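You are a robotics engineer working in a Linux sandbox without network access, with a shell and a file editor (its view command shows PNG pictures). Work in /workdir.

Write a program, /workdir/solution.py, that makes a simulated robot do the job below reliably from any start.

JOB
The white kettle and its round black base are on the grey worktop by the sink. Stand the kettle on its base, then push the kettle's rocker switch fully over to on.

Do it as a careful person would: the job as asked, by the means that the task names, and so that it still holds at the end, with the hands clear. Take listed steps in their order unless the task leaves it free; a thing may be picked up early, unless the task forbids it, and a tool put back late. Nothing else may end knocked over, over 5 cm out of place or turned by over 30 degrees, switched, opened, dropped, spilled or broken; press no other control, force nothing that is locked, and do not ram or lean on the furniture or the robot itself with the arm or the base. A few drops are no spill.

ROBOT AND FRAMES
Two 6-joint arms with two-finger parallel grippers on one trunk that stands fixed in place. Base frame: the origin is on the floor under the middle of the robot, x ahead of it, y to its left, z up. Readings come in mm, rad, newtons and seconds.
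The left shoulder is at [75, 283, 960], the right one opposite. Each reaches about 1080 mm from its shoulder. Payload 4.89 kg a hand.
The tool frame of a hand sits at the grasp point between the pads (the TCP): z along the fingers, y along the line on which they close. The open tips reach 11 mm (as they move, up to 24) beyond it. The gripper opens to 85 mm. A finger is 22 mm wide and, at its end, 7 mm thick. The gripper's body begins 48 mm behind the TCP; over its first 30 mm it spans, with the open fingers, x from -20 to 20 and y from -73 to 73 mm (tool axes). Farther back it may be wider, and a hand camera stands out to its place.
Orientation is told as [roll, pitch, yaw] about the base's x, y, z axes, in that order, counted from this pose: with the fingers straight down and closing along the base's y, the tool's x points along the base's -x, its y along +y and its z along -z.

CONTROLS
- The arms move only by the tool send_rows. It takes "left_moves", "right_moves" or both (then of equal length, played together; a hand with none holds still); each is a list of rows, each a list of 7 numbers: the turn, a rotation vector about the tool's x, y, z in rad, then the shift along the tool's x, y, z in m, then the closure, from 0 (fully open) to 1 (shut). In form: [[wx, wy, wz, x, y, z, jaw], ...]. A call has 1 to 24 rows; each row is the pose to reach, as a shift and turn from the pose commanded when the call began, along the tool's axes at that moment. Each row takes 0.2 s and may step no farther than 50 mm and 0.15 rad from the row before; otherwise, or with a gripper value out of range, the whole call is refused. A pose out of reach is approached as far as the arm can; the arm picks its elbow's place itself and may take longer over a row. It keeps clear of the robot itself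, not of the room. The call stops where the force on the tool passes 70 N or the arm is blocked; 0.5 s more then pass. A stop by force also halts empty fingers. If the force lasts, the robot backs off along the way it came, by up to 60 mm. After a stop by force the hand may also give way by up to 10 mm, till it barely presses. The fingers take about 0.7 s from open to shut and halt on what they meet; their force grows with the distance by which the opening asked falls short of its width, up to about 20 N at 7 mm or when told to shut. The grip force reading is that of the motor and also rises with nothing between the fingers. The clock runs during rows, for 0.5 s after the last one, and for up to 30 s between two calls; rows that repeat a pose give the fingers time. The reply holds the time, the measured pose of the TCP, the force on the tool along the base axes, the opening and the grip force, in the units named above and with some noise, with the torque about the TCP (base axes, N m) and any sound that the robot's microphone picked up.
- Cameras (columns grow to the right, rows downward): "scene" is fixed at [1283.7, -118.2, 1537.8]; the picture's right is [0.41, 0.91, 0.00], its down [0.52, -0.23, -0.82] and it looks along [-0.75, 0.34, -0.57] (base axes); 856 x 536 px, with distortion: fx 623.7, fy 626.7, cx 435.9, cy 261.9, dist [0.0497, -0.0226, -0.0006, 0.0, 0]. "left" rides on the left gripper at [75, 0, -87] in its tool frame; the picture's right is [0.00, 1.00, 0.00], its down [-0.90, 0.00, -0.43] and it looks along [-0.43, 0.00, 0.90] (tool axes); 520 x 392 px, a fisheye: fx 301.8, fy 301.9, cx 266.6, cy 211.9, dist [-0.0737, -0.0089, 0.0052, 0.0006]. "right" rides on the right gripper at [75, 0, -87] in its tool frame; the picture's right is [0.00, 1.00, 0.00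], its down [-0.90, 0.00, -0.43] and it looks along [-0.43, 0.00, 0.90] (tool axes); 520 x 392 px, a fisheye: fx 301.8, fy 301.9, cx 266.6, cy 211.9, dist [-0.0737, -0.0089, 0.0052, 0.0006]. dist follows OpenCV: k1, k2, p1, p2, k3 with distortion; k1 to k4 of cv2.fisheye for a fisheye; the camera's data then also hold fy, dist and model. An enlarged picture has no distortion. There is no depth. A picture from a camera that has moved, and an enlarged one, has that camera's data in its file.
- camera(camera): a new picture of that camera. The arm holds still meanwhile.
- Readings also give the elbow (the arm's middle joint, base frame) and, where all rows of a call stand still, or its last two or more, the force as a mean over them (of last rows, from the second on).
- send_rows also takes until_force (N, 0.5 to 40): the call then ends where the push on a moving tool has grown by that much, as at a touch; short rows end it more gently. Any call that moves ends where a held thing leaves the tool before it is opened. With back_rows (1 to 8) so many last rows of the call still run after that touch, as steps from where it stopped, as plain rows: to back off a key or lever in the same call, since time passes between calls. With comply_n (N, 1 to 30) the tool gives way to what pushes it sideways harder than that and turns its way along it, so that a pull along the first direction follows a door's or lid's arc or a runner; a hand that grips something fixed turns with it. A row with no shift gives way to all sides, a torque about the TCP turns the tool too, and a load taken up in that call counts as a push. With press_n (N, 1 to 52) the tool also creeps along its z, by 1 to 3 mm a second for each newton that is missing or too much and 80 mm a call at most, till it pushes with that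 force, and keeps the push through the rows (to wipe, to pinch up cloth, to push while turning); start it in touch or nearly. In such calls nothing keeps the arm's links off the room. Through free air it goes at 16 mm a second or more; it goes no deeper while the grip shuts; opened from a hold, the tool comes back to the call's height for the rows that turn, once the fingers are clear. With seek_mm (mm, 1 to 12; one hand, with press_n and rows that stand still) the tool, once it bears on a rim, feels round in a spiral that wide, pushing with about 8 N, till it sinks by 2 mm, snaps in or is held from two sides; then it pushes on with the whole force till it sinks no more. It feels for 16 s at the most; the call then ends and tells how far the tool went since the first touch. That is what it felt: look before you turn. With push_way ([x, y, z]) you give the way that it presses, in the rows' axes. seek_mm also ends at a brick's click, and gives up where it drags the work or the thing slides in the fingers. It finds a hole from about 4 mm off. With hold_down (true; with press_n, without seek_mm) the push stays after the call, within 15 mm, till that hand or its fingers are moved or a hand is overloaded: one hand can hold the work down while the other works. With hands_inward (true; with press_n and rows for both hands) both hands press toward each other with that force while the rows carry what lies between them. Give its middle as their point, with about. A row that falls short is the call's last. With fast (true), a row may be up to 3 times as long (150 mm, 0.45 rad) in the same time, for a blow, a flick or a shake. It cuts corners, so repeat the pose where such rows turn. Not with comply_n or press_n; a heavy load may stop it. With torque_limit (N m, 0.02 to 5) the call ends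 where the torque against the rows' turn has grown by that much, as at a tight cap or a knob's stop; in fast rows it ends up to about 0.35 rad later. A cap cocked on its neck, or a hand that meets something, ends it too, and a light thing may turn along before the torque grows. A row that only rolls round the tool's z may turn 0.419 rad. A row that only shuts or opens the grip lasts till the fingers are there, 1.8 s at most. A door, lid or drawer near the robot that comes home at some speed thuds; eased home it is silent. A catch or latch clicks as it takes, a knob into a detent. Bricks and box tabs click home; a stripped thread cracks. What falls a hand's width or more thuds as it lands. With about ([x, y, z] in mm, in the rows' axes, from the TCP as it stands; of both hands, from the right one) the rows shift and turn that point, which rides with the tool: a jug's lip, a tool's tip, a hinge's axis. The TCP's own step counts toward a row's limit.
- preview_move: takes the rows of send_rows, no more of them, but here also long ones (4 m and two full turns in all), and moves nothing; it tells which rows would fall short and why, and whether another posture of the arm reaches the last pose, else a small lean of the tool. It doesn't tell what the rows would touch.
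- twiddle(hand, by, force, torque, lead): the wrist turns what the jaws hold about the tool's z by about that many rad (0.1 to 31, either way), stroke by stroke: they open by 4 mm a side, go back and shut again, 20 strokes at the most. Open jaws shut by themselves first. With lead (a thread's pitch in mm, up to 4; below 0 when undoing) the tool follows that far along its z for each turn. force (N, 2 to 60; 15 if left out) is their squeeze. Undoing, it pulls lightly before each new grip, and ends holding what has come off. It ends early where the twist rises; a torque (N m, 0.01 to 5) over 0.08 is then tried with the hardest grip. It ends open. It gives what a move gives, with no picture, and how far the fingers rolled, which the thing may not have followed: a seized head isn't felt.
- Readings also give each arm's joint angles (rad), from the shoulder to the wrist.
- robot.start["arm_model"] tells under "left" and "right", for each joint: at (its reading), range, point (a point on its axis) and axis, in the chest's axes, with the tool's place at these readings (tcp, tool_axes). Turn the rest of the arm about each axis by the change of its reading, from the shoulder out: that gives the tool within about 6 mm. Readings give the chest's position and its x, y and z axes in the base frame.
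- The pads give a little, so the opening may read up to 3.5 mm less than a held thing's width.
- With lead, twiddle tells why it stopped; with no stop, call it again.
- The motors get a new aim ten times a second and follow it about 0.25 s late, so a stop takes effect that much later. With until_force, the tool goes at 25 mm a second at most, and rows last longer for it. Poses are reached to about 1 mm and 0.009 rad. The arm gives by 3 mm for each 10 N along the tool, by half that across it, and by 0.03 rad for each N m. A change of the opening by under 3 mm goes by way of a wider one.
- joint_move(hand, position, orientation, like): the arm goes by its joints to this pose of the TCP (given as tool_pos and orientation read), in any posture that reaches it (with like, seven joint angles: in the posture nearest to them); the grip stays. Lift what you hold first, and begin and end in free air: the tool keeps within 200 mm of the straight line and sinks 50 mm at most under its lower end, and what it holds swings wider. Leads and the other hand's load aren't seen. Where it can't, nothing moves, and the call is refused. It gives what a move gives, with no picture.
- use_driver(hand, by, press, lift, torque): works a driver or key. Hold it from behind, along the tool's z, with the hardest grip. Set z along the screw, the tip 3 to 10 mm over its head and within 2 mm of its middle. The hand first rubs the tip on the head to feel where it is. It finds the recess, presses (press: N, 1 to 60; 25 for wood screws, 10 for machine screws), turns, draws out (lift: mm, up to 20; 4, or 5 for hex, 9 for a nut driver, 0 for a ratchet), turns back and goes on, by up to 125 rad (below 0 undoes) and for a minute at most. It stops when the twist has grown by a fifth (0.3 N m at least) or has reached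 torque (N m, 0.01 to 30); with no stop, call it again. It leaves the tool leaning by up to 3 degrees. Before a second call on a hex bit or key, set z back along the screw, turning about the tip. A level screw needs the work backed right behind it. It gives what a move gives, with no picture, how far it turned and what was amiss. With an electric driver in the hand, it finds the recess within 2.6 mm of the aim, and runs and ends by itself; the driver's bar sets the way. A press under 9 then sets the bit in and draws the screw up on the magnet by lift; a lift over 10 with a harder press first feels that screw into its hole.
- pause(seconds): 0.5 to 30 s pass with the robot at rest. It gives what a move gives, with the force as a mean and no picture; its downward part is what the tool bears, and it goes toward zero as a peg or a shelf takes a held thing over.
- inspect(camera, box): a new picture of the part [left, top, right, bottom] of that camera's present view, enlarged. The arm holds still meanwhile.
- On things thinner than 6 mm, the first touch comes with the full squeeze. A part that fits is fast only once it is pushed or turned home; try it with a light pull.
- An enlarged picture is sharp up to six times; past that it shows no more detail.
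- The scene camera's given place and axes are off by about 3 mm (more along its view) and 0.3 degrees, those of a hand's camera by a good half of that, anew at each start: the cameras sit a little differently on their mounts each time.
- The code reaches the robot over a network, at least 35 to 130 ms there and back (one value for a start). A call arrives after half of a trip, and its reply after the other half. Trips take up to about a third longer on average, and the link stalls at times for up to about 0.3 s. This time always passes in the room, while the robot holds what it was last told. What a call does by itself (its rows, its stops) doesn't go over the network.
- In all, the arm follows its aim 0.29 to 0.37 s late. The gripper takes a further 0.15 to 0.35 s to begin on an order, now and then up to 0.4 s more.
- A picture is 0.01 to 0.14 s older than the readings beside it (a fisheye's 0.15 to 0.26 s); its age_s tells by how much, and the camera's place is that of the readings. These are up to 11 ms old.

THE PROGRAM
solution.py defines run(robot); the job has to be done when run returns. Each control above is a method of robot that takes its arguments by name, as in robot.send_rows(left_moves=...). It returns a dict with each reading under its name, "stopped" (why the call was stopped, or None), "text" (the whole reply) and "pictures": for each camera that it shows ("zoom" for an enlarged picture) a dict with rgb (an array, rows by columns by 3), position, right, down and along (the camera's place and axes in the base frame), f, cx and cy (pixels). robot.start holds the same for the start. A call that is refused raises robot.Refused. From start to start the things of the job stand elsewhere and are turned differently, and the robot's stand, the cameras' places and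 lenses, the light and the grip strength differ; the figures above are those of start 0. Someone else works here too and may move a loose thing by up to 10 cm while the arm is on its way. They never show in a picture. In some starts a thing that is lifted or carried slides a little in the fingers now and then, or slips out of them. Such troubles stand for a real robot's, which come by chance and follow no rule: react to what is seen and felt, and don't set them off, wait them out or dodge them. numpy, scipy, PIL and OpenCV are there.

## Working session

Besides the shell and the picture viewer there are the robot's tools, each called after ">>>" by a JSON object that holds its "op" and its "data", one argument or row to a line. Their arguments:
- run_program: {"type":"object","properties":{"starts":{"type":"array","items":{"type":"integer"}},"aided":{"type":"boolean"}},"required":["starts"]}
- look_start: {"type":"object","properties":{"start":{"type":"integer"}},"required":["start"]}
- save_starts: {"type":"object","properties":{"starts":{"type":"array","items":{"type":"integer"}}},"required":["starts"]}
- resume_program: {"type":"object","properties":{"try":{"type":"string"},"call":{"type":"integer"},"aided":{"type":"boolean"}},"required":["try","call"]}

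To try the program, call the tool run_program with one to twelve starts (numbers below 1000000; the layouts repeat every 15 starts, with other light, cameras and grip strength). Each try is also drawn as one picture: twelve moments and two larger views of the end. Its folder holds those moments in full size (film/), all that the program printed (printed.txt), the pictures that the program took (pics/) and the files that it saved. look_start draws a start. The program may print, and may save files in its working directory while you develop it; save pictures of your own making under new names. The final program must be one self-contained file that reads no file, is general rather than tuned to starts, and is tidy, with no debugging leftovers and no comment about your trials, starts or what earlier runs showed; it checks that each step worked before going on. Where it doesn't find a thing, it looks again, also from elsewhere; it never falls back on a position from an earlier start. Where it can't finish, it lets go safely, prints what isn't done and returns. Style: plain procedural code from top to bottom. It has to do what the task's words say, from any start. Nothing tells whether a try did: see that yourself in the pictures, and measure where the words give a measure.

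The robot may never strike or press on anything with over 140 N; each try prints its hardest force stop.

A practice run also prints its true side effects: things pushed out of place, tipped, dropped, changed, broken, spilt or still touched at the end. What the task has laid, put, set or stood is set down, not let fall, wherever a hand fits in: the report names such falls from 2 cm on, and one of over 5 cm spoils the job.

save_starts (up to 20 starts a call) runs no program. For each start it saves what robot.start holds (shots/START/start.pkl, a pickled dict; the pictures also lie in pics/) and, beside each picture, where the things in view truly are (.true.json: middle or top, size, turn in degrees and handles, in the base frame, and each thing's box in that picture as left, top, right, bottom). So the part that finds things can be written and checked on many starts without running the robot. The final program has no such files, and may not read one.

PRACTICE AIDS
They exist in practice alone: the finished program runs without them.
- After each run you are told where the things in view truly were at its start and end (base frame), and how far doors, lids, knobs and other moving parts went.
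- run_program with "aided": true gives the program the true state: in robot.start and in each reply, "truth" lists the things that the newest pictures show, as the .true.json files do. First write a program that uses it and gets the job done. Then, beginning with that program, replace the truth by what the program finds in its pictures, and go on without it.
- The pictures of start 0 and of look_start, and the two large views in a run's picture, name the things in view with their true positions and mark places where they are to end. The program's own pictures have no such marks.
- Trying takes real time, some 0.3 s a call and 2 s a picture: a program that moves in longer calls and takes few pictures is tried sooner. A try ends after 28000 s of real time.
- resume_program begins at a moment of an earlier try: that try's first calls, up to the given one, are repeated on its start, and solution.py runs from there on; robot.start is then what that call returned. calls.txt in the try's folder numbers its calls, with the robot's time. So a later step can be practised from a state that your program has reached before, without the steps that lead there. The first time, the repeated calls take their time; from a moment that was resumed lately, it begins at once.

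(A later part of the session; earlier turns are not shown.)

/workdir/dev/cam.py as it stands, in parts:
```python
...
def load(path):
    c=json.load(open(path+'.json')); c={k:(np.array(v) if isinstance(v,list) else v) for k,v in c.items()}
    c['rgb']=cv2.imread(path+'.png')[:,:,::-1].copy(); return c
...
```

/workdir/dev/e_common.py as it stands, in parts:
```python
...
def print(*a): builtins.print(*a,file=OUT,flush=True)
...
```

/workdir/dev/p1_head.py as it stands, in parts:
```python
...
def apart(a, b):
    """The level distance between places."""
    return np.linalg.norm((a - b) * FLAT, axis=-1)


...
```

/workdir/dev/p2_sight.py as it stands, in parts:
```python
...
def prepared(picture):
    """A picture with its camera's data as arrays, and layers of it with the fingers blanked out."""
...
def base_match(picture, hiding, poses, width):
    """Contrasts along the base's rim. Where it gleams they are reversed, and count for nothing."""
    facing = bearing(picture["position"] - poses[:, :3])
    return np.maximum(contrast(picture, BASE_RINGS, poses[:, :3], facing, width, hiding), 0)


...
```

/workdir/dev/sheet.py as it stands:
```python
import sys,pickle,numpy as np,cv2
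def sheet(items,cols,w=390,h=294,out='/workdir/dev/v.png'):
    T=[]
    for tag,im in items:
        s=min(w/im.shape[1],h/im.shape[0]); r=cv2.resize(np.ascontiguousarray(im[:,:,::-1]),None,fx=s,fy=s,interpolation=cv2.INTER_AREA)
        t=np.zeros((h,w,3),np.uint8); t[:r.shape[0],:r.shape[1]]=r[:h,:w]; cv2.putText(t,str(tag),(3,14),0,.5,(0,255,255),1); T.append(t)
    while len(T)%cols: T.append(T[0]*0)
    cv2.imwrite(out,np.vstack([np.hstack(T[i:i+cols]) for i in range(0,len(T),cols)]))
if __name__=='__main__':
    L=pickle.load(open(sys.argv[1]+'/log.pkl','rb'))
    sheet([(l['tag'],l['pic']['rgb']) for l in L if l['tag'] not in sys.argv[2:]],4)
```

View /workdir/runs/022_start105/film.png

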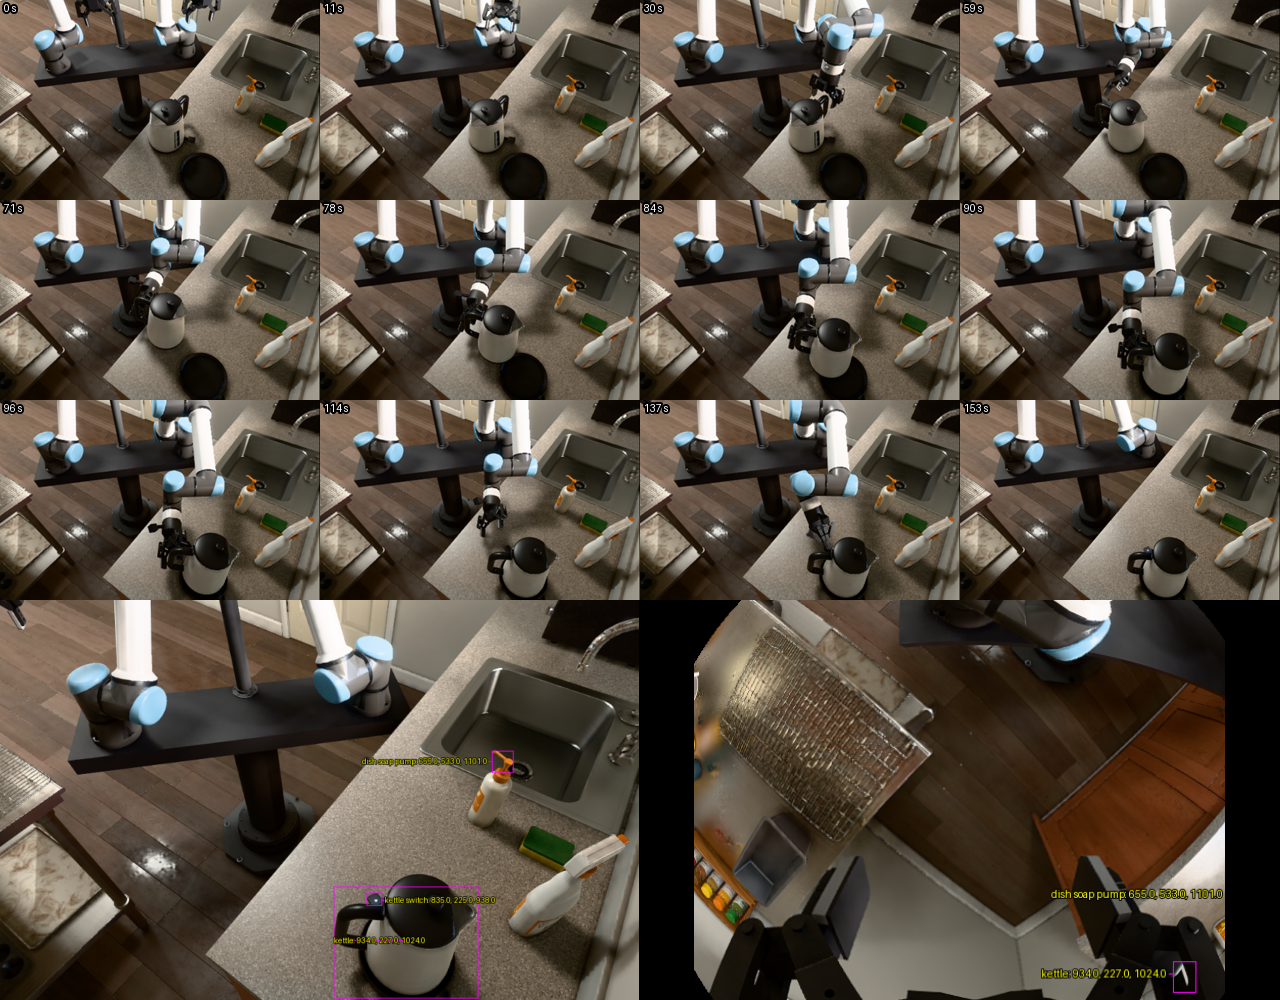

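>>> {"op": "run_program", "data": {
  "starts": [106,107,108,110,111,112,113,115,116,117,118,119]
}}

```text
start 106: the program ran to its end; ended at 158 s after 70 calls; force stops 0; side effects: none; picture: runs/023_start106/film.png
truly, at the start (base frame, mm): kettle middle [632.0, 317.0, 1008.0], turned 153.0 degrees; kettle base top [1033.0, 244.0, 927.0], turned 0.0 degrees; kettle switch middle [655.0, 414.0, 932.0], turned to -0.0 degrees (shut 0.0, open 14.0); dish soap pump middle [655.0, 533.0, 1101.0], slid to -0.0 (shut 0.0, open 12.0); kettle lid middle [657.0, 304.0, 1109.0], turned to -0.0 degrees (shut 0.0, open 82.0); dish soap bottle middle [663.0, 536.0, 996.0], turned -20.0 degrees
truly, at the end (base frame, mm): kettle middle [1030.0, 212.0, 1024.0], turned -98.0 degrees; kettle switch middle [932.0, 202.0, 939.0], turned to 14.0 degrees (shut 0.0, open 14.0); dish soap pump middle [655.0, 533.0, 1101.0], slid to -0.0 (shut 0.0, open 12.0)
truly, parts that move: kettle switch turns from 0 (shut) to 14 (open) degrees: -0 at the start, -0 to 14 on the way, 14 at the end; dish soap pump slides from 0 (shut) to 12 (open) mm: -0 at the start, -0 to -0 on the way, -0 at the end; kettle lid turns from 0 (shut) to 82 (open) degrees: -0 at the start, -0 to -0 on the way, -0 at the end; spray bottle trigger turns from 0 (shut) to 20 (open) degrees: -0 at the start, -0 to -0 on the way, -0 at the end
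Done: the kettle stands on its base and is switched on.

start 107: the program ran to its end; ended at 163 s after 72 calls; force stops 0; side effects: none; picture: runs/023_start107/film.png
truly, at the start (base frame, mm): kettle middle [708.0, 175.0, 1008.0], turned 119.0 degrees; kettle base top [940.0, 259.0, 927.0], turned -135.0 degrees; kettle switch middle [780.0, 243.0, 932.0], turned to -0.0 degrees (shut 0.0, open 14.0); dish soap pump middle [655.0, 533.0, 1101.0], slid to -0.0 (shut 0.0, open 12.0); kettle lid middle [721.0, 151.0, 1109.0], turned to -0.0 degrees (shut 0.0, open 82.0); dish soap bottle middle [663.0, 536.0, 996.0], turned -20.0 degrees
truly, at the end (base frame, mm): kettle middle [934.0, 229.0, 1024.0], turned -102.0 degrees; kettle switch middle [835.0, 226.0, 938.0], turned to 14.0 degrees (shut 0.0, open 14.0); dish soap pump middle [655.0, 533.0, 1101.0], slid to -0.0 (shut 0.0, open 12.0)
truly, parts that move: kettle switch turns from 0 (shut) to 14 (open) degrees: -0 at the start, -0 to 14 on the way, 14 at the end; dish soap pump slides from 0 (shut) to 12 (open) mm: -0 at the start, -0 to -0 on the way, -0 at the end; kettle lid turns from 0 (shut) to 82 (open) degrees: -0 at the start, -0 to -0 on the way, -0 at the end; spray bottle trigger turns from 0 (shut) to 20 (open) degrees: -0 at the start, -0 to -0 on the way, -0 at the end
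Done: the kettle stands on its base and is switched on.

start 108: the program ran to its end; ended at 158 s after 71 calls; force stops 0; side effects: none; picture: runs/023_start108/film.png
truly, at the start (base frame, mm): kettle middle [629.0, 315.0, 1008.0], turned 136.0 degrees; kettle base top [917.0, 264.0, 927.0], turned 139.0 degrees; kettle switch middle [678.0, 401.0, 932.0], turned to -0.0 degrees (shut 0.0, open 14.0); dish soap pump middle [655.0, 533.0, 1101.0], slid to -0.0 (shut 0.0, open 12.0); dish soap bottle middle [663.0, 536.0, 996.0], turned -20.0 degrees; kettle lid middle [648.0, 295.0, 1109.0], turned to -0.0 degrees (shut 0.0, open 82.0); sponge middle [778.0, 636.0, 926.0]; tap spout middle [496.0, 919.0, 1182.0], turned to 0.0 degrees (shut 0.0, open 60.0); spray bottle middle [918.0, 536.0, 1045.0], turned -75.0 degrees
truly, at the end (base frame, mm): kettle middle [913.0, 232.0, 1024.0], turned -104.0 degrees; kettle switch middle [815.0, 233.0, 939.0], turned to 14.0 degrees (shut 0.0, open 14.0); dish soap pump middle [655.0, 533.0, 1101.0], slid to -0.0 (shut 0.0, open 12.0)
truly, parts that move: kettle switch turns from 0 (shut) to 14 (open) degrees: -0 at the start, -0 to 14 on the way, 14 at the end; dish soap pump slides from 0 (shut) to 12 (open) mm: -0 at the start, -0 to -0 on the way, -0 at the end; kettle lid turns from 0 (shut) to 82 (open) degrees: -0 at the start, -0 to -0 on the way, -0 at the end; tap spout turns from 0 (shut) to 60 (open) degrees: 0 at the start, 0 to 0 on the way, 0 at the end; spray bottle trigger turns from 0 (shut) to 20 (open) degrees: -0 at the start, -0 to -0 on the way, -0 at the end
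Done: the kettle stands on its base and is switched on.

start 110: the program ran to its end; ended at 492 s after 210 calls; force stops 0; side effects: none; picture: runs/023_start110/film.png
truly, at the start (base frame, mm): kettle middle [701.0, 247.0, 1008.0], turned 45.0 degrees; kettle base top [945.0, 289.0, 927.0], turned 136.0 degrees; kettle switch middle [786.0, 195.0, 932.0], turned to -0.0 degrees (shut 0.0, open 14.0); dish soap pump middle [620.0, 568.0, 1101.0], slid to -0.0 (shut 0.0, open 12.0); kettle lid middle [681.0, 228.0, 1109.0], turned to -0.0 degrees (shut 0.0, open 82.0); dish soap bottle middle [628.0, 571.0, 996.0], turned -20.0 degrees; spray bottle trigger middle [873.0, 607.0, 1135.0], turned to -0.0 degrees (shut 0.0, open 20.0); spray bottle middle [882.0, 571.0, 1045.0], turned -75.0 degrees; sponge middle [742.0, 672.0, 926.0]
truly, at the end (base frame, mm): kettle middle [943.0, 256.0, 1024.0], turned -95.0 degrees; kettle switch middle [845.0, 242.0, 939.0], turned to 14.0 degrees (shut 0.0, open 14.0); dish soap pump middle [620.0, 568.0, 1101.0], slid to -0.0 (shut 0.0, open 12.0)
truly, parts that move: kettle switch turns from 0 (shut) to 14 (open) degrees: -0 at the start, -0 to 14 on the way, 14 at the end; dish soap pump slides from 0 (shut) to 12 (open) mm: -0 at the start, -0 to -0 on the way, -0 at the end; kettle lid turns from 0 (shut) to 82 (open) degrees: -0 at the start, -0 to -0 on the way, -0 at the end; spray bottle trigger turns from 0 (shut) to 20 (open) degrees: -0 at the start, -0 to -0 on the way, -0 at the end
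Done: the kettle stands on its base and is switched on.

start 111: the program ran to its end; ended at 158 s after 72 calls; force stops 0; side effects: none; picture: runs/023_start111/film.png
truly, at the start (base frame, mm): kettle middle [715.0, 182.0, 1008.0], turned 45.0 degrees; kettle base top [905.0, 294.0, 927.0], turned -135.0 degrees; kettle switch middle [801.0, 131.0, 932.0], turned to -0.0 degrees (shut 0.0, open 14.0); kettle lid middle [695.0, 163.0, 1109.0], turned to -0.0 degrees (shut 0.0, open 82.0); dish soap pump middle [620.0, 568.0, 1101.0], slid to -0.0 (shut 0.0, open 12.0); dish soap bottle middle [628.0, 571.0, 996.0], turned -20.0 degrees
truly, at the end (base frame, mm): kettle middle [900.0, 262.0, 1024.0], turned -106.0 degrees; kettle switch middle [802.0, 266.0, 939.0], turned to 14.0 degrees (shut 0.0, open 14.0)
truly, parts that move: kettle switch turns from 0 (shut) to 14 (open) degrees: -0 at the start, -0 to 14 on the way, 14 at the end; kettle lid turns from 0 (shut) to 82 (open) degrees: -0 at the start, -0 to -0 on the way, -0 at the end; dish soap pump slides from 0 (shut) to 12 (open) mm: -0 at the start, -0 to -0 on the way, -0 at the end; spray bottle trigger turns from 0 (shut) to 20 (open) degrees: -0 at the start, -0 to -0 on the way, -0 at the end
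Done: the kettle stands on its base and is switched on.

start 112: the program ran to its end; ended at 169 s after 78 calls; force stops 0; side effects: none; picture: runs/023_start112/film.png
truly, at the start (base frame, mm): kettle middle [756.0, 144.0, 1008.0], turned -26.0 degrees; kettle base top [976.0, 224.0, 927.0], turned -135.0 degrees; kettle switch middle [735.0, 47.0, 932.0], turned to -0.0 degrees (shut 0.0, open 14.0); kettle lid middle [731.0, 157.0, 1109.0], turned to -0.0 degrees (shut 0.0, open 82.0); dish soap pump middle [690.0, 498.0, 1101.0], slid to -0.0 (shut 0.0, open 12.0); dish soap bottle middle [699.0, 501.0, 996.0], turned -20.0 degrees
truly, at the end (base frame, mm): kettle middle [972.0, 194.0, 1024.0], turned -105.0 degrees; kettle switch middle [874.0, 196.0, 939.0], turned to 14.0 degrees (shut 0.0, open 14.0); dish soap pump middle [690.0, 498.0, 1101.0], slid to -0.0 (shut 0.0, open 12.0)
truly, parts that move: kettle switch turns from 0 (shut) to 14 (open) degrees: -0 at the start, -0 to 14 on the way, 14 at the end; kettle lid turns from 0 (shut) to 82 (open) degrees: -0 at the start, -0 to -0 on the way, -0 at the end; dish soap pump slides from 0 (shut) to 12 (open) mm: -0 at the start, -0 to -0 on the way, -0 at the end; spray bottle trigger turns from 0 (shut) to 20 (open) degrees: -0 at the start, -0 to -0 on the way, -0 at the end
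Done: the kettle stands on its base and is switched on.

start 113: the program ran to its end; ended at 475 s after 202 calls; force stops 0; side effects: none; picture: runs/023_start113/film.png
truly, at the start (base frame, mm): kettle middle [771.0, 319.0, 1008.0], turned -134.0 degrees; kettle base top [989.0, 140.0, 927.0], turned -152.0 degrees; kettle switch middle [686.0, 369.0, 932.0], turned to -0.0 degrees (shut 0.0, open 14.0); dish soap pump middle [690.0, 498.0, 1101.0], slid to -0.0 (shut 0.0, open 12.0); dish soap bottle middle [699.0, 501.0, 996.0], turned -20.0 degrees; kettle lid middle [791.0, 338.0, 1109.0], turned to -0.0 degrees (shut 0.0, open 82.0); tap spout middle [531.0, 883.0, 1182.0], turned to 0.0 degrees (shut 0.0, open 60.0)
truly, at the end (base frame, mm): kettle middle [984.0, 110.0, 1024.0], turned -105.0 degrees; kettle switch middle [886.0, 111.0, 939.0], turned to 14.0 degrees (shut 0.0, open 14.0); dish soap pump middle [690.0, 498.0, 1101.0], slid to -0.0 (shut 0.0, open 12.0)
truly, parts that move: kettle switch turns from 0 (shut) to 14 (open) degrees: -0 at the start, -0 to 14 on the way, 14 at the end; dish soap pump slides from 0 (shut) to 12 (open) mm: -0 at the start, -0 to -0 on the way, -0 at the end; kettle lid turns from 0 (shut) to 82 (open) degrees: -0 at the start, -0 to -0 on the way, -0 at the end; tap spout turns from 0 (shut) to 60 (open) degrees: 0 at the start, 0 to 2.2 on the way, 2.2 at the end; spray bottle trigger turns from 0 (shut) to 20 (open) degrees: -0 at the start, -0 to -0 on the way, -0 at the end; tap lever turns from 0 (shut) to 40 (open) degrees: -0 at the start, -0 to -0 on the way, -0 at the end
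Done: the kettle stands on its base and is switched on.

start 115: the program ran to its end; ended at 163 s after 71 calls; force stops 0; side effects: none; picture: runs/023_start115/film.png
truly, at the start (base frame, mm): kettle middle [696.0, 327.0, 1008.0], turned 133.0 degrees; kettle base top [940.0, 259.0, 927.0], turned -135.0 degrees; kettle switch middle [750.0, 410.0, 932.0], turned to -0.0 degrees (shut 0.0, open 14.0); dish soap pump middle [655.0, 533.0, 1101.0], slid to -0.0 (shut 0.0, open 12.0); kettle lid middle [714.0, 306.0, 1109.0], turned to -0.0 degrees (shut 0.0, open 82.0); dish soap bottle middle [663.0, 536.0, 996.0], turned -20.0 degrees
truly, at the end (base frame, mm): kettle middle [936.0, 227.0, 1024.0], turned -98.0 degrees; kettle switch middle [839.0, 217.0, 939.0], turned to 14.0 degrees (shut 0.0, open 14.0); dish soap pump middle [655.0, 533.0, 1101.0], slid to -0.0 (shut 0.0, open 12.0)
truly, parts that move: kettle switch turns from 0 (shut) to 14 (open) degrees: -0 at the start, -0 to 14 on the way, 14 at the end; dish soap pump slides from 0 (shut) to 12 (open) mm: -0 at the start, -0 to -0 on the way, -0 at the end; kettle lid turns from 0 (shut) to 82 (open) degrees: -0 at the start, -0 to -0 on the way, -0 at the end; spray bottle trigger turns from 0 (shut) to 20 (open) degrees: -0 at the start, -0 to -0 on the way, -0 at the end
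Done: the kettle stands on its base and is switched on.

start 116: the program ran to its end; ended at 157 s after 71 calls; force stops 0; side effects: none; picture: runs/023_start116/film.png
truly, at the start (base frame, mm): kettle middle [632.0, 306.0, 1008.0], turned 145.0 degrees; kettle base top [940.0, 330.0, 927.0], turned -135.0 degrees; kettle switch middle [668.0, 399.0, 932.0], turned to -0.0 degrees (shut 0.0, open 14.0); dish soap pump middle [655.0, 604.0, 1101.0], slid to -0.0 (shut 0.0, open 12.0); kettle lid middle [655.0, 289.0, 1109.0], turned to -0.0 degrees (shut 0.0, open 82.0); dish soap bottle middle [663.0, 607.0, 996.0], turned -20.0 degrees
truly, at the end (base frame, mm): kettle middle [937.0, 301.0, 1024.0], turned -96.0 degrees; kettle switch middle [840.0, 287.0, 938.0], turned to 14.0 degrees (shut 0.0, open 14.0); dish soap pump middle [655.0, 604.0, 1101.0], slid to -0.0 (shut 0.0, open 12.0)
truly, parts that move: kettle switch turns from 0 (shut) to 14 (open) degrees: -0 at the start, -0 to 14 on the way, 14 at the end; dish soap pump slides from 0 (shut) to 12 (open) mm: -0 at the start, -0 to -0 on the way, -0 at the end; kettle lid turns from 0 (shut) to 82 (open) degrees: -0 at the start, -0 to -0 on the way, -0 at the end; spray bottle trigger turns from 0 (shut) to 20 (open) degrees: -0 at the start, -0 to -0 on the way, -0 at the end
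Done: the kettle stands on its base and is switched on.

start 117: the program ran to its end; ended at 460 s after 202 calls; force stops 0; side effects: none; picture: runs/023_start117/film.png
truly, at the start (base frame, mm): kettle middle [686.0, 252.0, 1008.0], turned -158.0 degrees; kettle base top [976.0, 223.0, 927.0], turned -135.0 degrees; kettle switch middle [628.0, 333.0, 932.0], turned to -0.0 degrees (shut 0.0, open 14.0); dish soap pump middle [690.0, 498.0, 1101.0], slid to -0.0 (shut 0.0, open 12.0); kettle lid middle [712.0, 262.0, 1109.0], turned to -0.0 degrees (shut 0.0, open 82.0); dish soap bottle middle [699.0, 501.0, 996.0], turned -20.0 degrees
truly, at the end (base frame, mm): kettle middle [972.0, 191.0, 1024.0], turned -97.0 degrees; kettle switch middle [875.0, 180.0, 939.0], turned to 14.0 degrees (shut 0.0, open 14.0); dish soap pump middle [690.0, 498.0, 1101.0], slid to -0.0 (shut 0.0, open 12.0)
truly, parts that move: kettle switch turns from 0 (shut) to 14 (open) degrees: -0 at the start, -0 to 14 on the way, 14 at the end; dish soap pump slides from 0 (shut) to 12 (open) mm: -0 at the start, -0 to -0 on the way, -0 at the end; kettle lid turns from 0 (shut) to 82 (open) degrees: -0 at the start, -0 to -0 on the way, -0 at the end; spray bottle trigger turns from 0 (shut) to 20 (open) degrees: -0 at the start, -0 to -0 on the way, -0 at the end; tap spout turns from 0 (shut) to 60 (open) degrees: 0 at the start, 0 to 0 on the way, 0 at the end
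Done: the kettle stands on its base and is switched on.

start 118: the program ran to its end; ended at 155 s after 70 calls; force stops 0; side effects: none; picture: runs/023_start118/film.png
truly, at the start (base frame, mm): kettle middle [736.0, 97.0, 1008.0], turned -50.0 degrees; kettle base top [976.0, 224.0, 927.0], turned -135.0 degrees; kettle switch middle [678.0, 16.0, 932.0], turned to -0.0 degrees (shut 0.0, open 14.0); dish soap pump middle [690.0, 498.0, 1101.0], slid to -0.0 (shut 0.0, open 12.0); kettle lid middle [719.0, 119.0, 1109.0], turned to -0.0 degrees (shut 0.0, open 82.0); dish soap bottle middle [699.0, 501.0, 996.0], turned -20.0 degrees
truly, at the end (base frame, mm): kettle middle [974.0, 190.0, 1024.0], turned -98.0 degrees; kettle switch middle [877.0, 180.0, 939.0], turned to 14.0 degrees (shut 0.0, open 14.0); dish soap pump middle [690.0, 498.0, 1101.0], slid to -0.0 (shut 0.0, open 12.0)
truly, parts that move: kettle switch turns from 0 (shut) to 14 (open) degrees: -0 at the start, -0 to 14 on the way, 14 at the end; dish soap pump slides from 0 (shut) to 12 (open) mm: -0 at the start, -0 to -0 on the way, -0 at the end; kettle lid turns from 0 (shut) to 82 (open) degrees: -0 at the start, -0 to -0 on the way, -0 at the end; spray bottle trigger turns from 0 (shut) to 20 (open) degrees: -0 at the start, -0 to -0 on the way, -0 at the end
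Done: the kettle stands on its base and is switched on.

start 119: the program ran to its end; ended at 153 s after 70 calls; force stops 0; side effects: none; picture: runs/023_start119/film.png
truly, at the start (base frame, mm): kettle middle [710.0, 393.0, 1008.0], turned -127.0 degrees; kettle base top [940.0, 330.0, 927.0], turned -135.0 degrees; kettle switch middle [619.0, 432.0, 932.0], turned to -0.0 degrees (shut 0.0, open 14.0); dish soap pump middle [655.0, 604.0, 1101.0], slid to -0.0 (shut 0.0, open 12.0); kettle lid middle [727.0, 415.0, 1109.0], turned to -0.0 degrees (shut 0.0, open 82.0); dish soap bottle middle [663.0, 607.0, 996.0], turned -20.0 degrees
truly, at the end (base frame, mm): kettle middle [937.0, 297.0, 1024.0], turned -98.0 degrees; kettle switch middle [840.0, 286.0, 939.0], turned to 14.0 degrees (shut 0.0, open 14.0); dish soap pump middle [655.0, 604.0, 1101.0], slid to -0.0 (shut 0.0, open 12.0)
truly, parts that move: kettle switch turns from 0 (shut) to 14 (open) degrees: -0 at the start, -0 to 14 on the way, 14 at the end; dish soap pump slides from 0 (shut) to 12 (open) mm: -0 at the start, -0 to -0 on the way, -0 at the end; kettle lid turns from 0 (shut) to 82 (open) degrees: -0 at the start, -0 to -0 on the way, -0 at the end; spray bottle trigger turns from 0 (shut) to 20 (open) degrees: -0 at the start, -0 to -0 on the way, -0 at the end
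Done: the kettle stands on its base and is switched on.
```

```bash
cd /workdir/runs; for s in 110 113 117; do echo == $s; grep -n -E "False|None|^survey|^hanging" 023_start$s/notes.txt | grep -v -E "^[0-9]+:set_jaw" | cut -c1-175; done; echo; grep -n -E "False|None" 023_start112/notes.txt | grep -v set_jaw | cut -c1-150
```

```text
== 110
5:find_kettle None  
7:find_kettle None  
14:survey {kettle={foot=[677.7 223.4 910. ] yaw=43.6} base=[945.2 289.  910. ] bottles=[[[632.2 571.  910. ] 45. 205.] [[884.2 571.  910. ] 70. 280.]]}  (5.4s)
52:base_unmoved False  
54:carry_over False  
59:stand_kettle False  
69:survey {kettle={foot=[680.3 224.3 910. ] yaw=-106.4} base=[945.8 290.2 910. ] bottles=[[[632.8 572.2 910. ] 45. 205.] [[884.8 572.2 910. ] 70. 280.]]}  (4.6s)
101:base_unmoved False  
103:carry_over False  
107:stand_kettle False  
118:survey {kettle={foot=[677.  223.2 910. ] yaw=-105.9} base=[945.5 289.  910. ] bottles=[[[632.5 564.  910. ] 45. 205.] [[870.5 606.  910. ] 70. 280.]]}  (4.7s)
150:base_unmoved False  
152:carry_over False  
156:stand_kettle False  
158:swing_over False  
168:survey {kettle={foot=[677.8 223.7 910. ] yaw=-105.3} base=[945.7 289.2 910. ] bottles=[[[625.7 571.2 910. ] 45. 205.] [[870.7 606.2 910. ] 70. 280.]]}  (4.2s)
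198:hanging_yaw -1.6 -94.2 
210:follow False stopped in row 21 (left hand): the force on the tool changed by as much as was asked; the commanded pose now lies on the row's line, as far along as the tool 
== 113
10:survey {kettle={foot=[795.8 341.3 910. ] yaw=-134.5} base=[991.3 140.1 910. ] bottles=[[[692.3 492.1 910. ] 45. 205.] [[944.3 499.1 910. ] 70. 280.]]}  (4.9s)
48:base_unmoved False  
50:carry_over False  
54:stand_kettle False  
64:survey {kettle={foot=[796.3 345.1 910. ] yaw=-95.4} base=[991.1 140.7 910. ] bottles=[[[692.1 492.7 910. ] 45. 205.] [[944.1 499.7 910. ] 70. 280.]]}  (4.8s)
96:base_unmoved False  
98:carry_over False  
102:stand_kettle False  
109:swing_over False  
114:survey {kettle={foot=[798.  343.6 910. ] yaw=-95.6} base=[991.4 140.  910. ] bottles=[[[692.4 499.  910. ] 45. 205.] [[944.4 499.  910. ] 70. 280.]]}  (4.4s)
146:base_unmoved False  
148:carry_over False  
152:stand_kettle False  
163:survey {kettle={foot=[798.8 344.6 910. ] yaw=-95.7} base=[991.5 140.6 910. ] bottles=[[[692.5 492.6 910. ] 45. 205.] [[944.5 499.6 910. ] 70. 280.]]}  (4.2s)
193:hanging_yaw -1.8 -103. 
205:follow False stopped in row 20 (left hand): the force on the tool changed by as much as was asked; the commanded pose now lies on the row's line, as far along as the tool 
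== 117
10:survey {kettle={foot=[715.9 263.1 910. ] yaw=-158.2} base=[977.2 222.9 910. ] bottles=[[[699.2 497.9 910. ] 45. 205.] [[951.2 497.9 910. ] 70. 280.]]}  (5.0s)
48:base_unmoved False  
50:carry_over False  
54:stand_kettle False  
64:survey {kettle={foot=[712.9 264.9 910. ] yaw=-97.7} base=[977.1 223.5 910. ] bottles=[[[699.1 498.5 910. ] 45. 205.] [[951.1 498.5 910. ] 70. 280.]]}  (4.6s)
96:base_unmoved False  
98:carry_over False  
102:stand_kettle False  
113:survey {kettle={foot=[712.4 261.7 910. ] yaw=-98.} base=[977.  222.7 910. ] bottles=[[[692.  497.7 910. ] 45. 205.] [[951.  497.7 910. ] 70. 280.]]}  (4.4s)
145:base_unmoved False  
147:carry_over False  
152:stand_kettle False  
163:survey {kettle={foot=[711.9 262.7 910. ] yaw=-97.4} base=[977.4 222.9 910. ] bottles=[[[699.4 497.9 910. ] 45. 205.] [[951.4 497.9 910. ] 70. 280.]]}  (4.1s)
193:hanging_yaw -1.7 -96.7 
205:follow False stopped in row 20 (left hand): the force on the tool changed by as much as was asked; the commanded pose now lies on the row's line, as far along as the tool 

18:swivel_kettle False  
74:follow False stopped in row 19 (left hand): the force on the tool changed by as much as was asked; the commanded pose now lies on the row's line, a
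```

```bash
cd /workdir/runs; sed -n 10,19p 023_start112/notes.txt; for s in 110 113 117; do grep -B1 "base_unmoved False" 023_start$s/notes.txt | head -1; done; sed -n 1,8p 023_start110/notes.txt;  sed -n 153,160p 023_start110/notes.txt; sed -n 102,111p 023_start113/notes.txt; cd ../dev; cat > t9.py <<'EOF'
exec(open('/workdir/dev/ev.py').read())
from sheet import sheet
import re
I=[]
for s in (110,113,117):
    L=pickle.load(open(f'/workdir/runs/023_start{s}/log.pkl','rb')); N=open(f'/workdir/runs/023_start{s}/notes.txt').read()
    n=int(re.search(r'#(\d+) scene \nbase_unmoved False',N).group(1))
    I+=[(f'{s}:{i}',L[i]['pic']['rgb']) for i in (0,n-2,n)]
L=pickle.load(open(f'/workdir/runs/023_start110/log.pkl','rb')); I+=[(f'110:{i}',L[i]['pic']['rgb']) for i in (1,2,3)]
sheet(I,3,w=600,h=376)
EOF
python3 t9.py
```

```text
survey {kettle={foot=[734.1 157.4 910. ] yaw=-26.5} base=[980.3 224.2 910. ] bottles=[[[702.3 499.2 910. ] 45. 205.] [[954.3 506.2 910. ] 70. 280.]]}  (4.9s)
plan_swivel {merit=-40.7 arm=left turn=-80.}  
take_picture <pic> #3 left 
find_kettle {foot=[732.1 158.  910. ] yaw=-25.9} [4.2 2.6 6.1] 
set_jaw None 23.8 
set_jaw None 85.1 
take_picture <pic> #4 left 
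find_kettle {foot=[689.3  61.2 910. ] yaw=-52.3} [3.3 3.2 3.6] 
swivel_kettle False  
take_picture <pic> #5 scene 
take_picture <pic> #16 scene 
take_picture <pic> #14 scene 
take_picture <pic> #14 scene 
take_picture <pic> #0 scene 
find_kettle {foot=[677.8 227.2 910. ] yaw=45.2} [6.5 4.8 8.6] 
find_base [943.6 291.  910. ] 5.6 
take_picture <pic> #1 left 
find_kettle None  
take_picture <pic> #2 left 
find_kettle None  
take_picture <pic> #3 left 
weight_held 14.6  
weight_held 14.4  
weight_held 2.5  
stand_kettle False  
take_picture <pic> #44 scene 
swing_over False  
take_picture <pic> #45 left 
find_kettle {foot=[677.5 224.9 910. ] yaw=-105.6} [7. 6.1 8.] 
stand_kettle False  
take_picture <pic> #28 scene 
take_picture <pic> #29 right 
find_kettle {foot=[797.6 347.  910. ] yaw=-95.4} [4.5 4.2 4.8] 
find_base [989.1 141.3 910. ] 5.6 
take_picture <pic> #30 left 
find_kettle {foot=[798.  343.6 910. ] yaw=-95.6} [6. 5.1 7.4] 
swing_over False  
take_picture <pic> #31 left 
find_base [991.4 140.  910. ] 6.8 
```

View /workdir/dev/v.png

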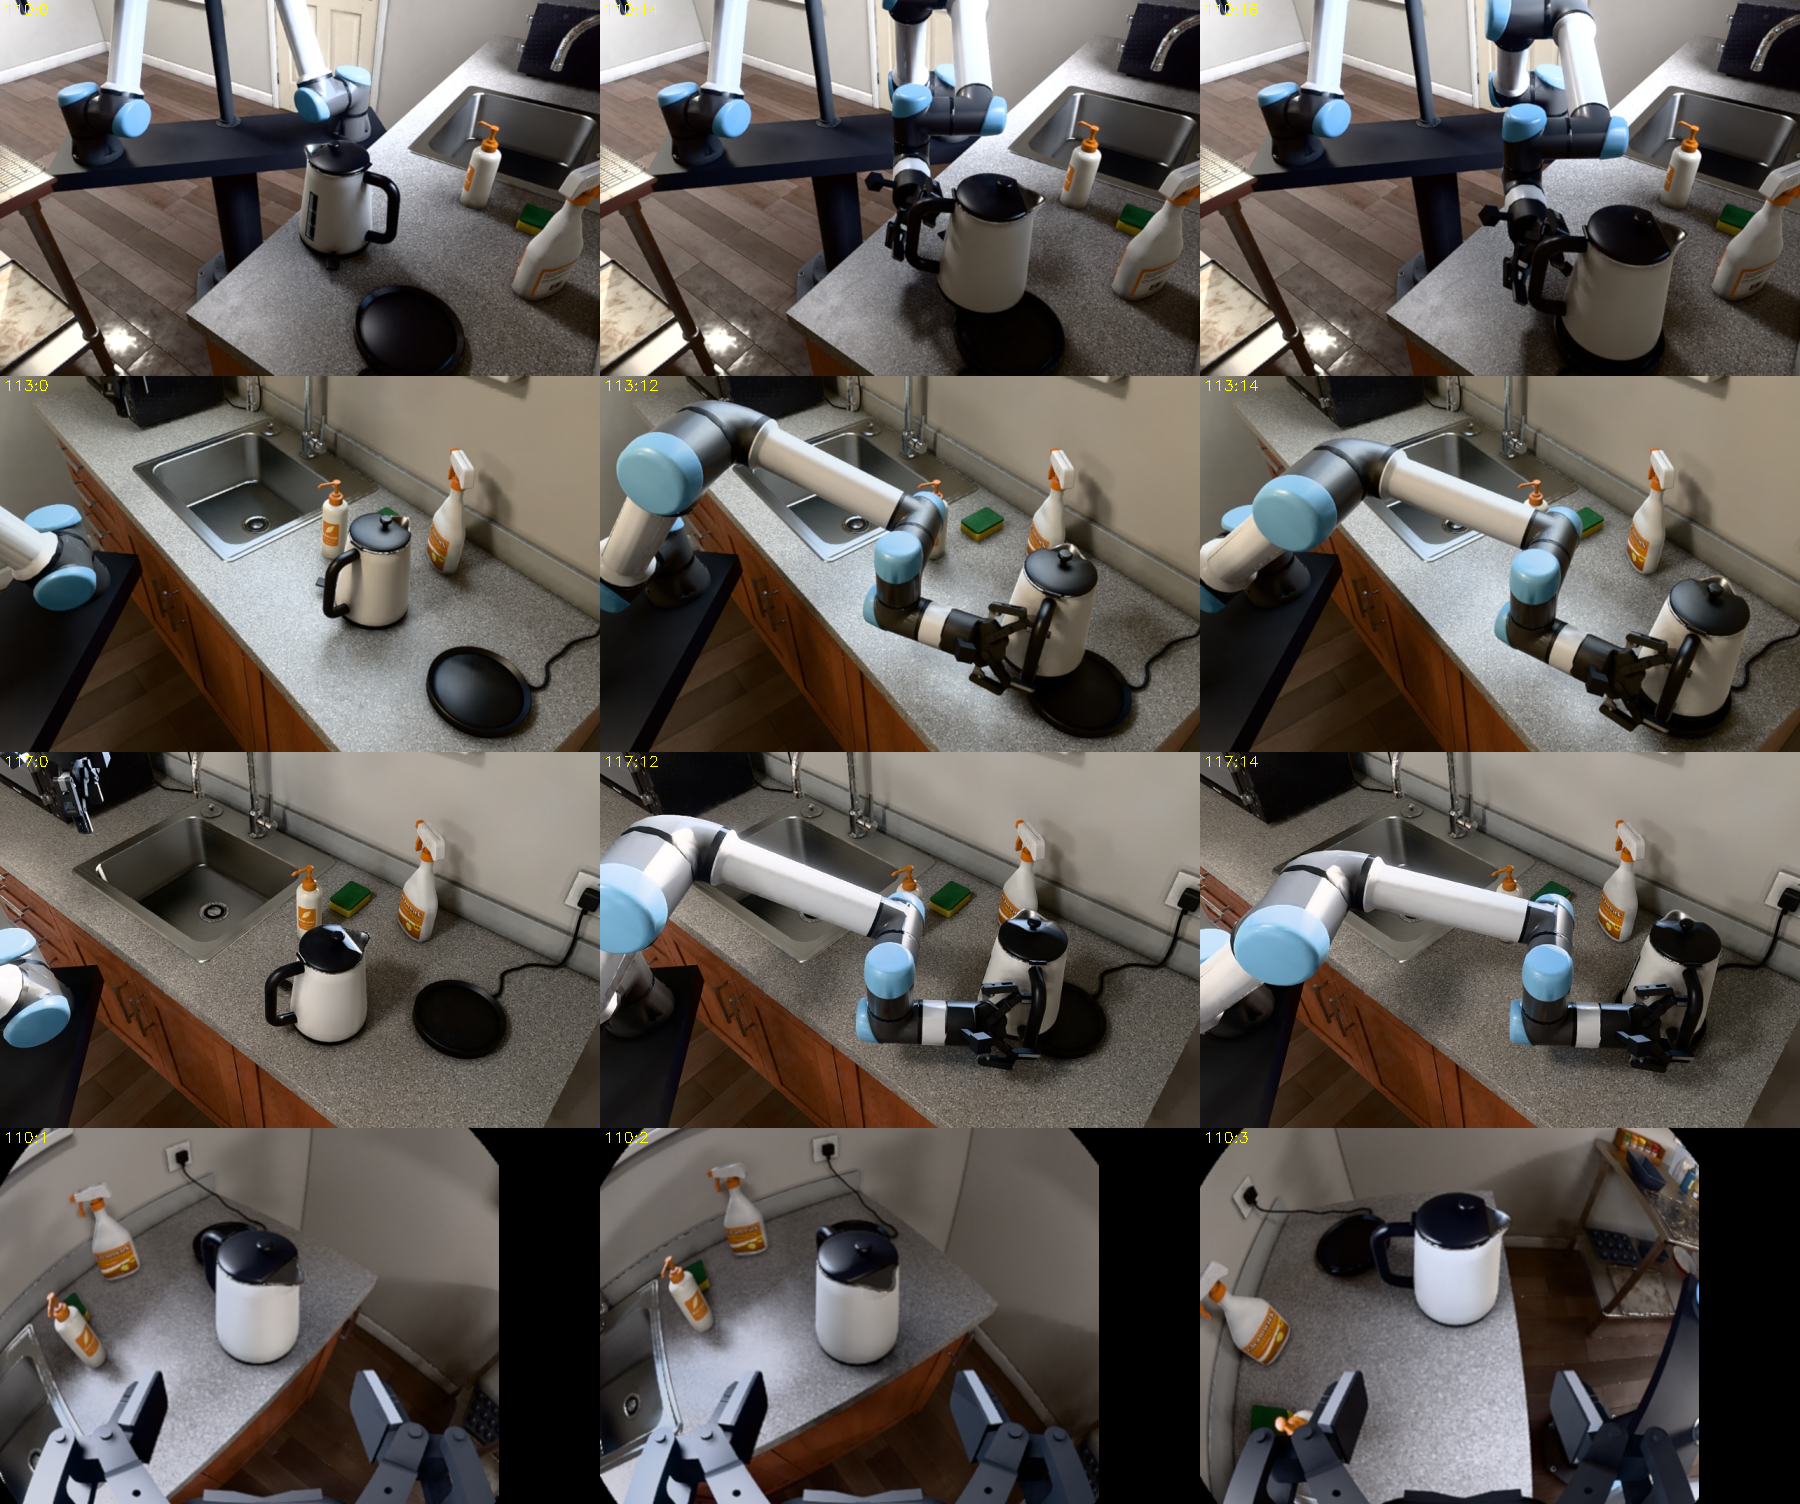

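```bash
cd /workdir/runs; grep -n -E "joint_move|refus" 023_start113/calls.txt | cut -d: -f2 | tr '\n' ';'; echo; ls 023_start113 023_start113/film; sed -n 100,116p 023_start113/calls.txt; cd ../dev; cat > t9.py <<'EOF'
exec(open('/workdir/dev/ev.py').read())
from sheet import sheet
L=pickle.load(open(f'/workdir/runs/023_start113/log.pkl','rb'))
for i,l in enumerate(L):
    if l['tag']!='scene' and l['pic']['position'][2]>1250: print(i,l['tag'],l['pic']['position'].round(),l['pic']['along'].round(2))
ref=L[0]['pic']['rgb'].astype(int)
S=[i for i,l in enumerate(L) if l['tag']=='scene']; print(S)
sheet([(i,L[i]['pic']['rgb'][:160,330:520]) for i in S],8,w=190,h=160)
EOF
python3 t9.py
```

```text
2 4.1 s joint_move;4 7.6 s joint_move;6 15.2 s joint_move;9 19.6 s joint_move;12 25.9 s joint_move;22 53.5 s joint_move;56 134.4 s joint_move;58 142.8 s joint_move;61 146.1 s joint_move;64 150.2 s joint_move;98 231.0 s joint_move;100 235.3 s joint_move;103 243.6 s joint_move;104 248.3 s joint_move;107 253.5 s joint_move;108 258.9 s joint_move;111 263.1 s joint_move;145 344.1 s joint_move;147 348.4 s joint_move;150 356.8 s joint_move;151 360.8 s joint_move;154 364.2 s joint_move;157 368.1 s joint_move;191 440.5 s joint_move;202 474.6 s joint_move;
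023_start113:
calls.txt
film
film.png
log.pkl
notes.txt
pics
printed.txt
solution.py

023_start113/film:
00_0s.png
01_21s.png
02_72s.png
03_84s.png
04_96s.png
05_143s.png
06_181s.png
07_231s.png
08_288s.png
09_325s.png
10_432s.png
11_475s.png
100 235.3 s joint_move
101 236.3 s send_rows
102 236.4 s camera
103 243.6 s joint_move
104 248.3 s joint_move
105 249.4 s send_rows
106 249.5 s camera
107 253.5 s joint_move
108 258.9 s joint_move
109 259.9 s send_rows
110 260.0 s camera
111 263.1 s joint_move
112 273.9 s send_rows
113 274.0 s camera
114 281.1 s send_rows
115 281.2 s camera
116 283.4 s send_rows
1 left [ 475.  376. 1379.] [ 0.56 -0.06 -0.83]
2 left [ 742.  212. 1370.] [ 0.67 -0.2  -0.71]
3 left [ 683.  226. 1265.] [ 0.24  0.25 -0.94]
4 left [ 783.  178. 1264.] [ 0.03  0.35 -0.94]
16 left [ 496.  296. 1384.] [ 0.41  0.07 -0.91]
17 left [ 731.  147. 1371.] [ 0.7  -0.02 -0.72]
29 right [ 479. -182. 1383.] [ 0.36  0.21 -0.91]
30 left [ 609.  579. 1383.] [ 0.27 -0.32 -0.91]
31 left [ 744.  215. 1370.] [ 0.67 -0.2  -0.71]
43 right [ 479. -183. 1382.] [ 0.36  0.21 -0.91]
44 left [ 482.  378. 1378.] [ 0.56 -0.06 -0.82]
45 left [ 745.  215. 1370.] [ 0.67 -0.2  -0.72]
[0, 8, 10, 12, 14, 15, 21, 23, 25, 27, 28, 35, 37, 39, 41, 42]
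```

View /workdir/dev/v.png

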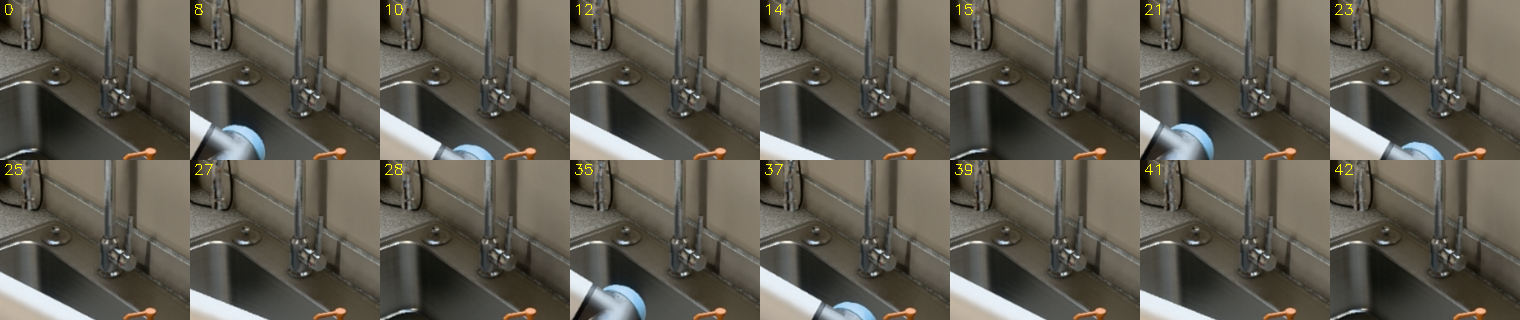

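```bash
cd /workdir; cat > solution.py <<'EOF'
def run(robot):
    print(robot.start.get("stopped"), robot.start.get("left_tool_pos"), robot.start.get("left_elbow"), robot.start.get("left_joint angles"))
EOF
cd dev; cat > t13.py <<'EOF'
exec(open('/workdir/dev/ev.py').read())
import re
for d in sorted(glob.glob('/workdir/runs/02[23]_*')):
    L=pickle.load(open(d+'/log.pkl','rb')); N=open(d+'/notes.txt').read()
    if 'start112' in d: continue
    p=prepared(L[0]['pic']); kf=np.array(re.search(r'find_kettle \{foot=\[(.*?)\]',N).group(1).split(),float); b=np.array(re.search(r'find_base \[(.*?)\]',N).group(1).split(),float)
    pose=np.append(b,0)[None]; before=base_match(p,kf,pose,3.); out=[]
    for f,n in re.findall(r'foot_in_hand \[(.*?)\]  \ntake_picture <pic> #(\d+) scene',N)[:4]:
        f=np.array(f.split(),float); now=base_match(prepared(L[int(n)]['pic']),f,pose,3.); s=np.nansum(before[np.isfinite(now)])
        out.append(f'{apart(f,b):4.0f} {np.nansum(np.minimum(now,before))/s:.2f}/{s:2.0f}')
    print(d[-3:],' | '.join(out))
EOF
python3 t13.py
```

```text
105  217 0.96/27 |  144 0.94/23 |   74 0.93/16 |   10 0.49/ 7
109  216 0.96/39 |  146 0.85/34 |   71 0.79/25 |    1 0.85/18
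114  310 0.86/42 |  212 0.81/31 |  112 0.68/11 |   13 0.89/22
106  375 1.00/35 |  248 0.99/35 |  128 0.78/27 |    5 0.46/15
107  251 0.98/35 |  170 0.92/35 |   85 0.79/21 |    4 0.79/15
108  263 0.99/33 |  175 0.93/33 |   90 0.77/22 |    8 0.49/12
110  268 0.98/29 |  179 0.87/29 |   91 0.79/18 |    5 0.50/ 7
111  244 0.99/37 |  160 0.91/33 |   79 0.82/23 |   10 0.76/13
113  282 0.99/42 |  189 0.97/42 |   95 0.76/32 |    9 0.37/20
115  225 0.94/34 |  143 0.73/29 |   74 0.60/20 |    4 0.51/14
116  283 0.99/34 |  187 0.93/34 |   96 0.79/24 |    2 0.62/12
117  263 0.99/41 |  172 0.87/40 |   90 0.61/27 |   11 0.28/21
118  277 0.98/38 |  185 0.94/38 |   87 0.73/25 |    5 0.76/18
119  215 0.99/38 |  139 0.96/29 |   60 0.86/17 |   17 0.83/19
```

>>> {"op": "resume_program", "data": {
  "try": "023_start113",
  "call": 107
}}

```text
start 113: the program ran to its end; ended at 257 s after 0 calls; force stops 0; side effects: none; picture: runs/024_start113/film.png
truly, at the start (base frame, mm): kettle middle [771.0, 319.0, 1008.0], turned -134.0 degrees; kettle base top [989.0, 140.0, 927.0], turned -152.0 degrees; kettle switch middle [686.0, 369.0, 932.0], turned to -0.0 degrees (shut 0.0, open 14.0); dish soap pump middle [690.0, 498.0, 1101.0], slid to -0.0 (shut 0.0, open 12.0); dish soap bottle middle [699.0, 501.0, 996.0], turned -20.0 degrees; kettle lid middle [791.0, 338.0, 1109.0], turned to -0.0 degrees (shut 0.0, open 82.0); tap spout middle [531.0, 883.0, 1182.0], turned to 0.0 degrees (shut 0.0, open 60.0)
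truly, at the end (base frame, mm): kettle middle [793.0, 312.0, 1008.0], turned -96.0 degrees; kettle base top [989.0, 140.0, 927.0], turned -152.0 degrees; kettle switch middle [695.0, 298.0, 932.0], turned to 0.0 degrees (shut 0.0, open 14.0); kettle lid middle [796.0, 340.0, 1109.0], turned to -0.0 degrees (shut 0.0, open 82.0); dish soap pump middle [690.0, 498.0, 1101.0], slid to -0.0 (shut 0.0, open 12.0); spray bottle trigger middle [944.0, 536.0, 1135.0], turned to -0.0 degrees (shut 0.0, open 20.0); spray bottle middle [953.0, 501.0, 1045.0], turned -75.0 degrees; dish soap bottle middle [699.0, 501.0, 996.0], turned -20.0 degrees; kettle base middle [989.0, 140.0, 921.0], turned -62.0 degrees
truly, parts that move: kettle switch turns from 0 (shut) to 14 (open) degrees: -0 at the start, -0 to -0 on the way, 0 at the end; dish soap pump slides from 0 (shut) to 12 (open) mm: -0 at the start, -0 to -0 on the way, -0 at the end; kettle lid turns from 0 (shut) to 82 (open) degrees: -0 at the start, -0 to -0 on the way, -0 at the end; tap spout turns from 0 (shut) to 60 (open) degrees: 0 at the start, 0 to 0 on the way, 0 at the end; spray bottle trigger turns from 0 (shut) to 20 (open) degrees: -0 at the start, -0 to -0 on the way, -0 at the end; tap lever turns from 0 (shut) to 40 (open) degrees: -0 at the start, -0 to -0 on the way, -0 at the end
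None [818.6, 246.2, 1270.3] [281.1, 446.1, 1322.6] [-0.143, 0.552, 0.0, 0.703, -0.761, -0.922, -0.278]
```

```bash
cd /workdir; cat > solution.py <<'EOF'
def run(robot):
    print(robot.start.get("text")[:900])
EOF
sed -n 141,160p runs/023_start113/calls.txt | tr '\n' ';'
```

```text
141 331.6 s pause;142 334.2 s send_rows;143 337.0 s send_rows;144 339.6 s send_rows;145 344.1 s joint_move;146 344.3 s camera;147 348.4 s joint_move;148 349.5 s send_rows;149 349.6 s camera;150 356.8 s joint_move;151 360.8 s joint_move;152 361.8 s send_rows;153 361.9 s camera;154 364.2 s joint_move;155 365.2 s send_rows;156 365.3 s camera;157 368.1 s joint_move;158 378.9 s send_rows;159 379.0 s camera;160 386.1 s send_rows;
```

>>> {"op": "resume_program", "data": {
  "try": "023_start113",
  "call": 108
}}

```text
start 113: the program ran to its end; ended at 258 s after 0 calls; force stops 0; side effects: none; picture: runs/025_start113/film.png
truly, at the start (base frame, mm): kettle middle [771.0, 319.0, 1008.0], turned -134.0 degrees; kettle base top [989.0, 140.0, 927.0], turned -152.0 degrees; kettle switch middle [686.0, 369.0, 932.0], turned to -0.0 degrees (shut 0.0, open 14.0); dish soap pump middle [690.0, 498.0, 1101.0], slid to -0.0 (shut 0.0, open 12.0); dish soap bottle middle [699.0, 501.0, 996.0], turned -20.0 degrees; kettle lid middle [791.0, 338.0, 1109.0], turned to -0.0 degrees (shut 0.0, open 82.0); tap spout middle [531.0, 883.0, 1182.0], turned to 0.0 degrees (shut 0.0, open 60.0)
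truly, at the end (base frame, mm): kettle middle [793.0, 312.0, 1008.0], turned -96.0 degrees; kettle base top [989.0, 140.0, 927.0], turned -152.0 degrees; kettle switch middle [695.0, 298.0, 932.0], turned to 0.0 degrees (shut 0.0, open 14.0); kettle lid middle [796.0, 340.0, 1109.0], turned to -0.0 degrees (shut 0.0, open 82.0); dish soap pump middle [690.0, 498.0, 1101.0], slid to -0.0 (shut 0.0, open 12.0); spray bottle trigger middle [944.0, 536.0, 1135.0], turned to -0.0 degrees (shut 0.0, open 20.0); kettle base middle [989.0, 140.0, 921.0], turned -62.0 degrees; dish soap bottle middle [699.0, 501.0, 996.0], turned -20.0 degrees; spray bottle middle [953.0, 501.0, 1045.0], turned -75.0 degrees
truly, parts that move: kettle switch turns from 0 (shut) to 14 (open) degrees: -0 at the start, -0 to -0 on the way, 0 at the end; dish soap pump slides from 0 (shut) to 12 (open) mm: -0 at the start, -0 to -0 on the way, -0 at the end; kettle lid turns from 0 (shut) to 82 (open) degrees: -0 at the start, -0 to -0 on the way, -0 at the end; tap spout turns from 0 (shut) to 60 (open) degrees: 0 at the start, 0 to 0 on the way, 0 at the end; spray bottle trigger turns from 0 (shut) to 20 (open) degrees: -0 at the start, -0 to -0 on the way, -0 at the end
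time_s: 258.3
left_tool_pos: [797.7, 198.4, 1269.7]
left_orientation: [-0.002, 1.22, 2.848]
left_ft_force: [-0.1, 0.5, 0.0]
left_wrist_torque: [0.04, -0.01, -0.01]
left_finger_gap: 85.2
left_finger_force: 0.0
left_joint angles: [0.042, 0.447, 0.0, 0.857, -0.628, -1.335, -0.089]
left_elbow: [243.1, 406.1, 1343.6]
right_tool_pos: [319.9, -419.6, 1309.8]
right_orientation: [-0.002, 0.0, -0.002]
right_ft_force: [0.2, -0.2, 0.0]
right_wrist_torque: [-0.01, -0.03, -0.01]
right_finger_gap: 85.2
right_finger_force: 0.0
right_joint angles: [-0.539, -0.497, 0.0, 1.478, 0.981, 1.573, -0.538]
right_elbow: [-111.4, -310.2, 1335.2]
chest position: [-0.1, -0.0, 960.0]
chest axes: [[1.0, 0.0, 0.0001], [0.0, 1.0, 0.0001], [-0.0001, -0.0001, 1.0]]
```

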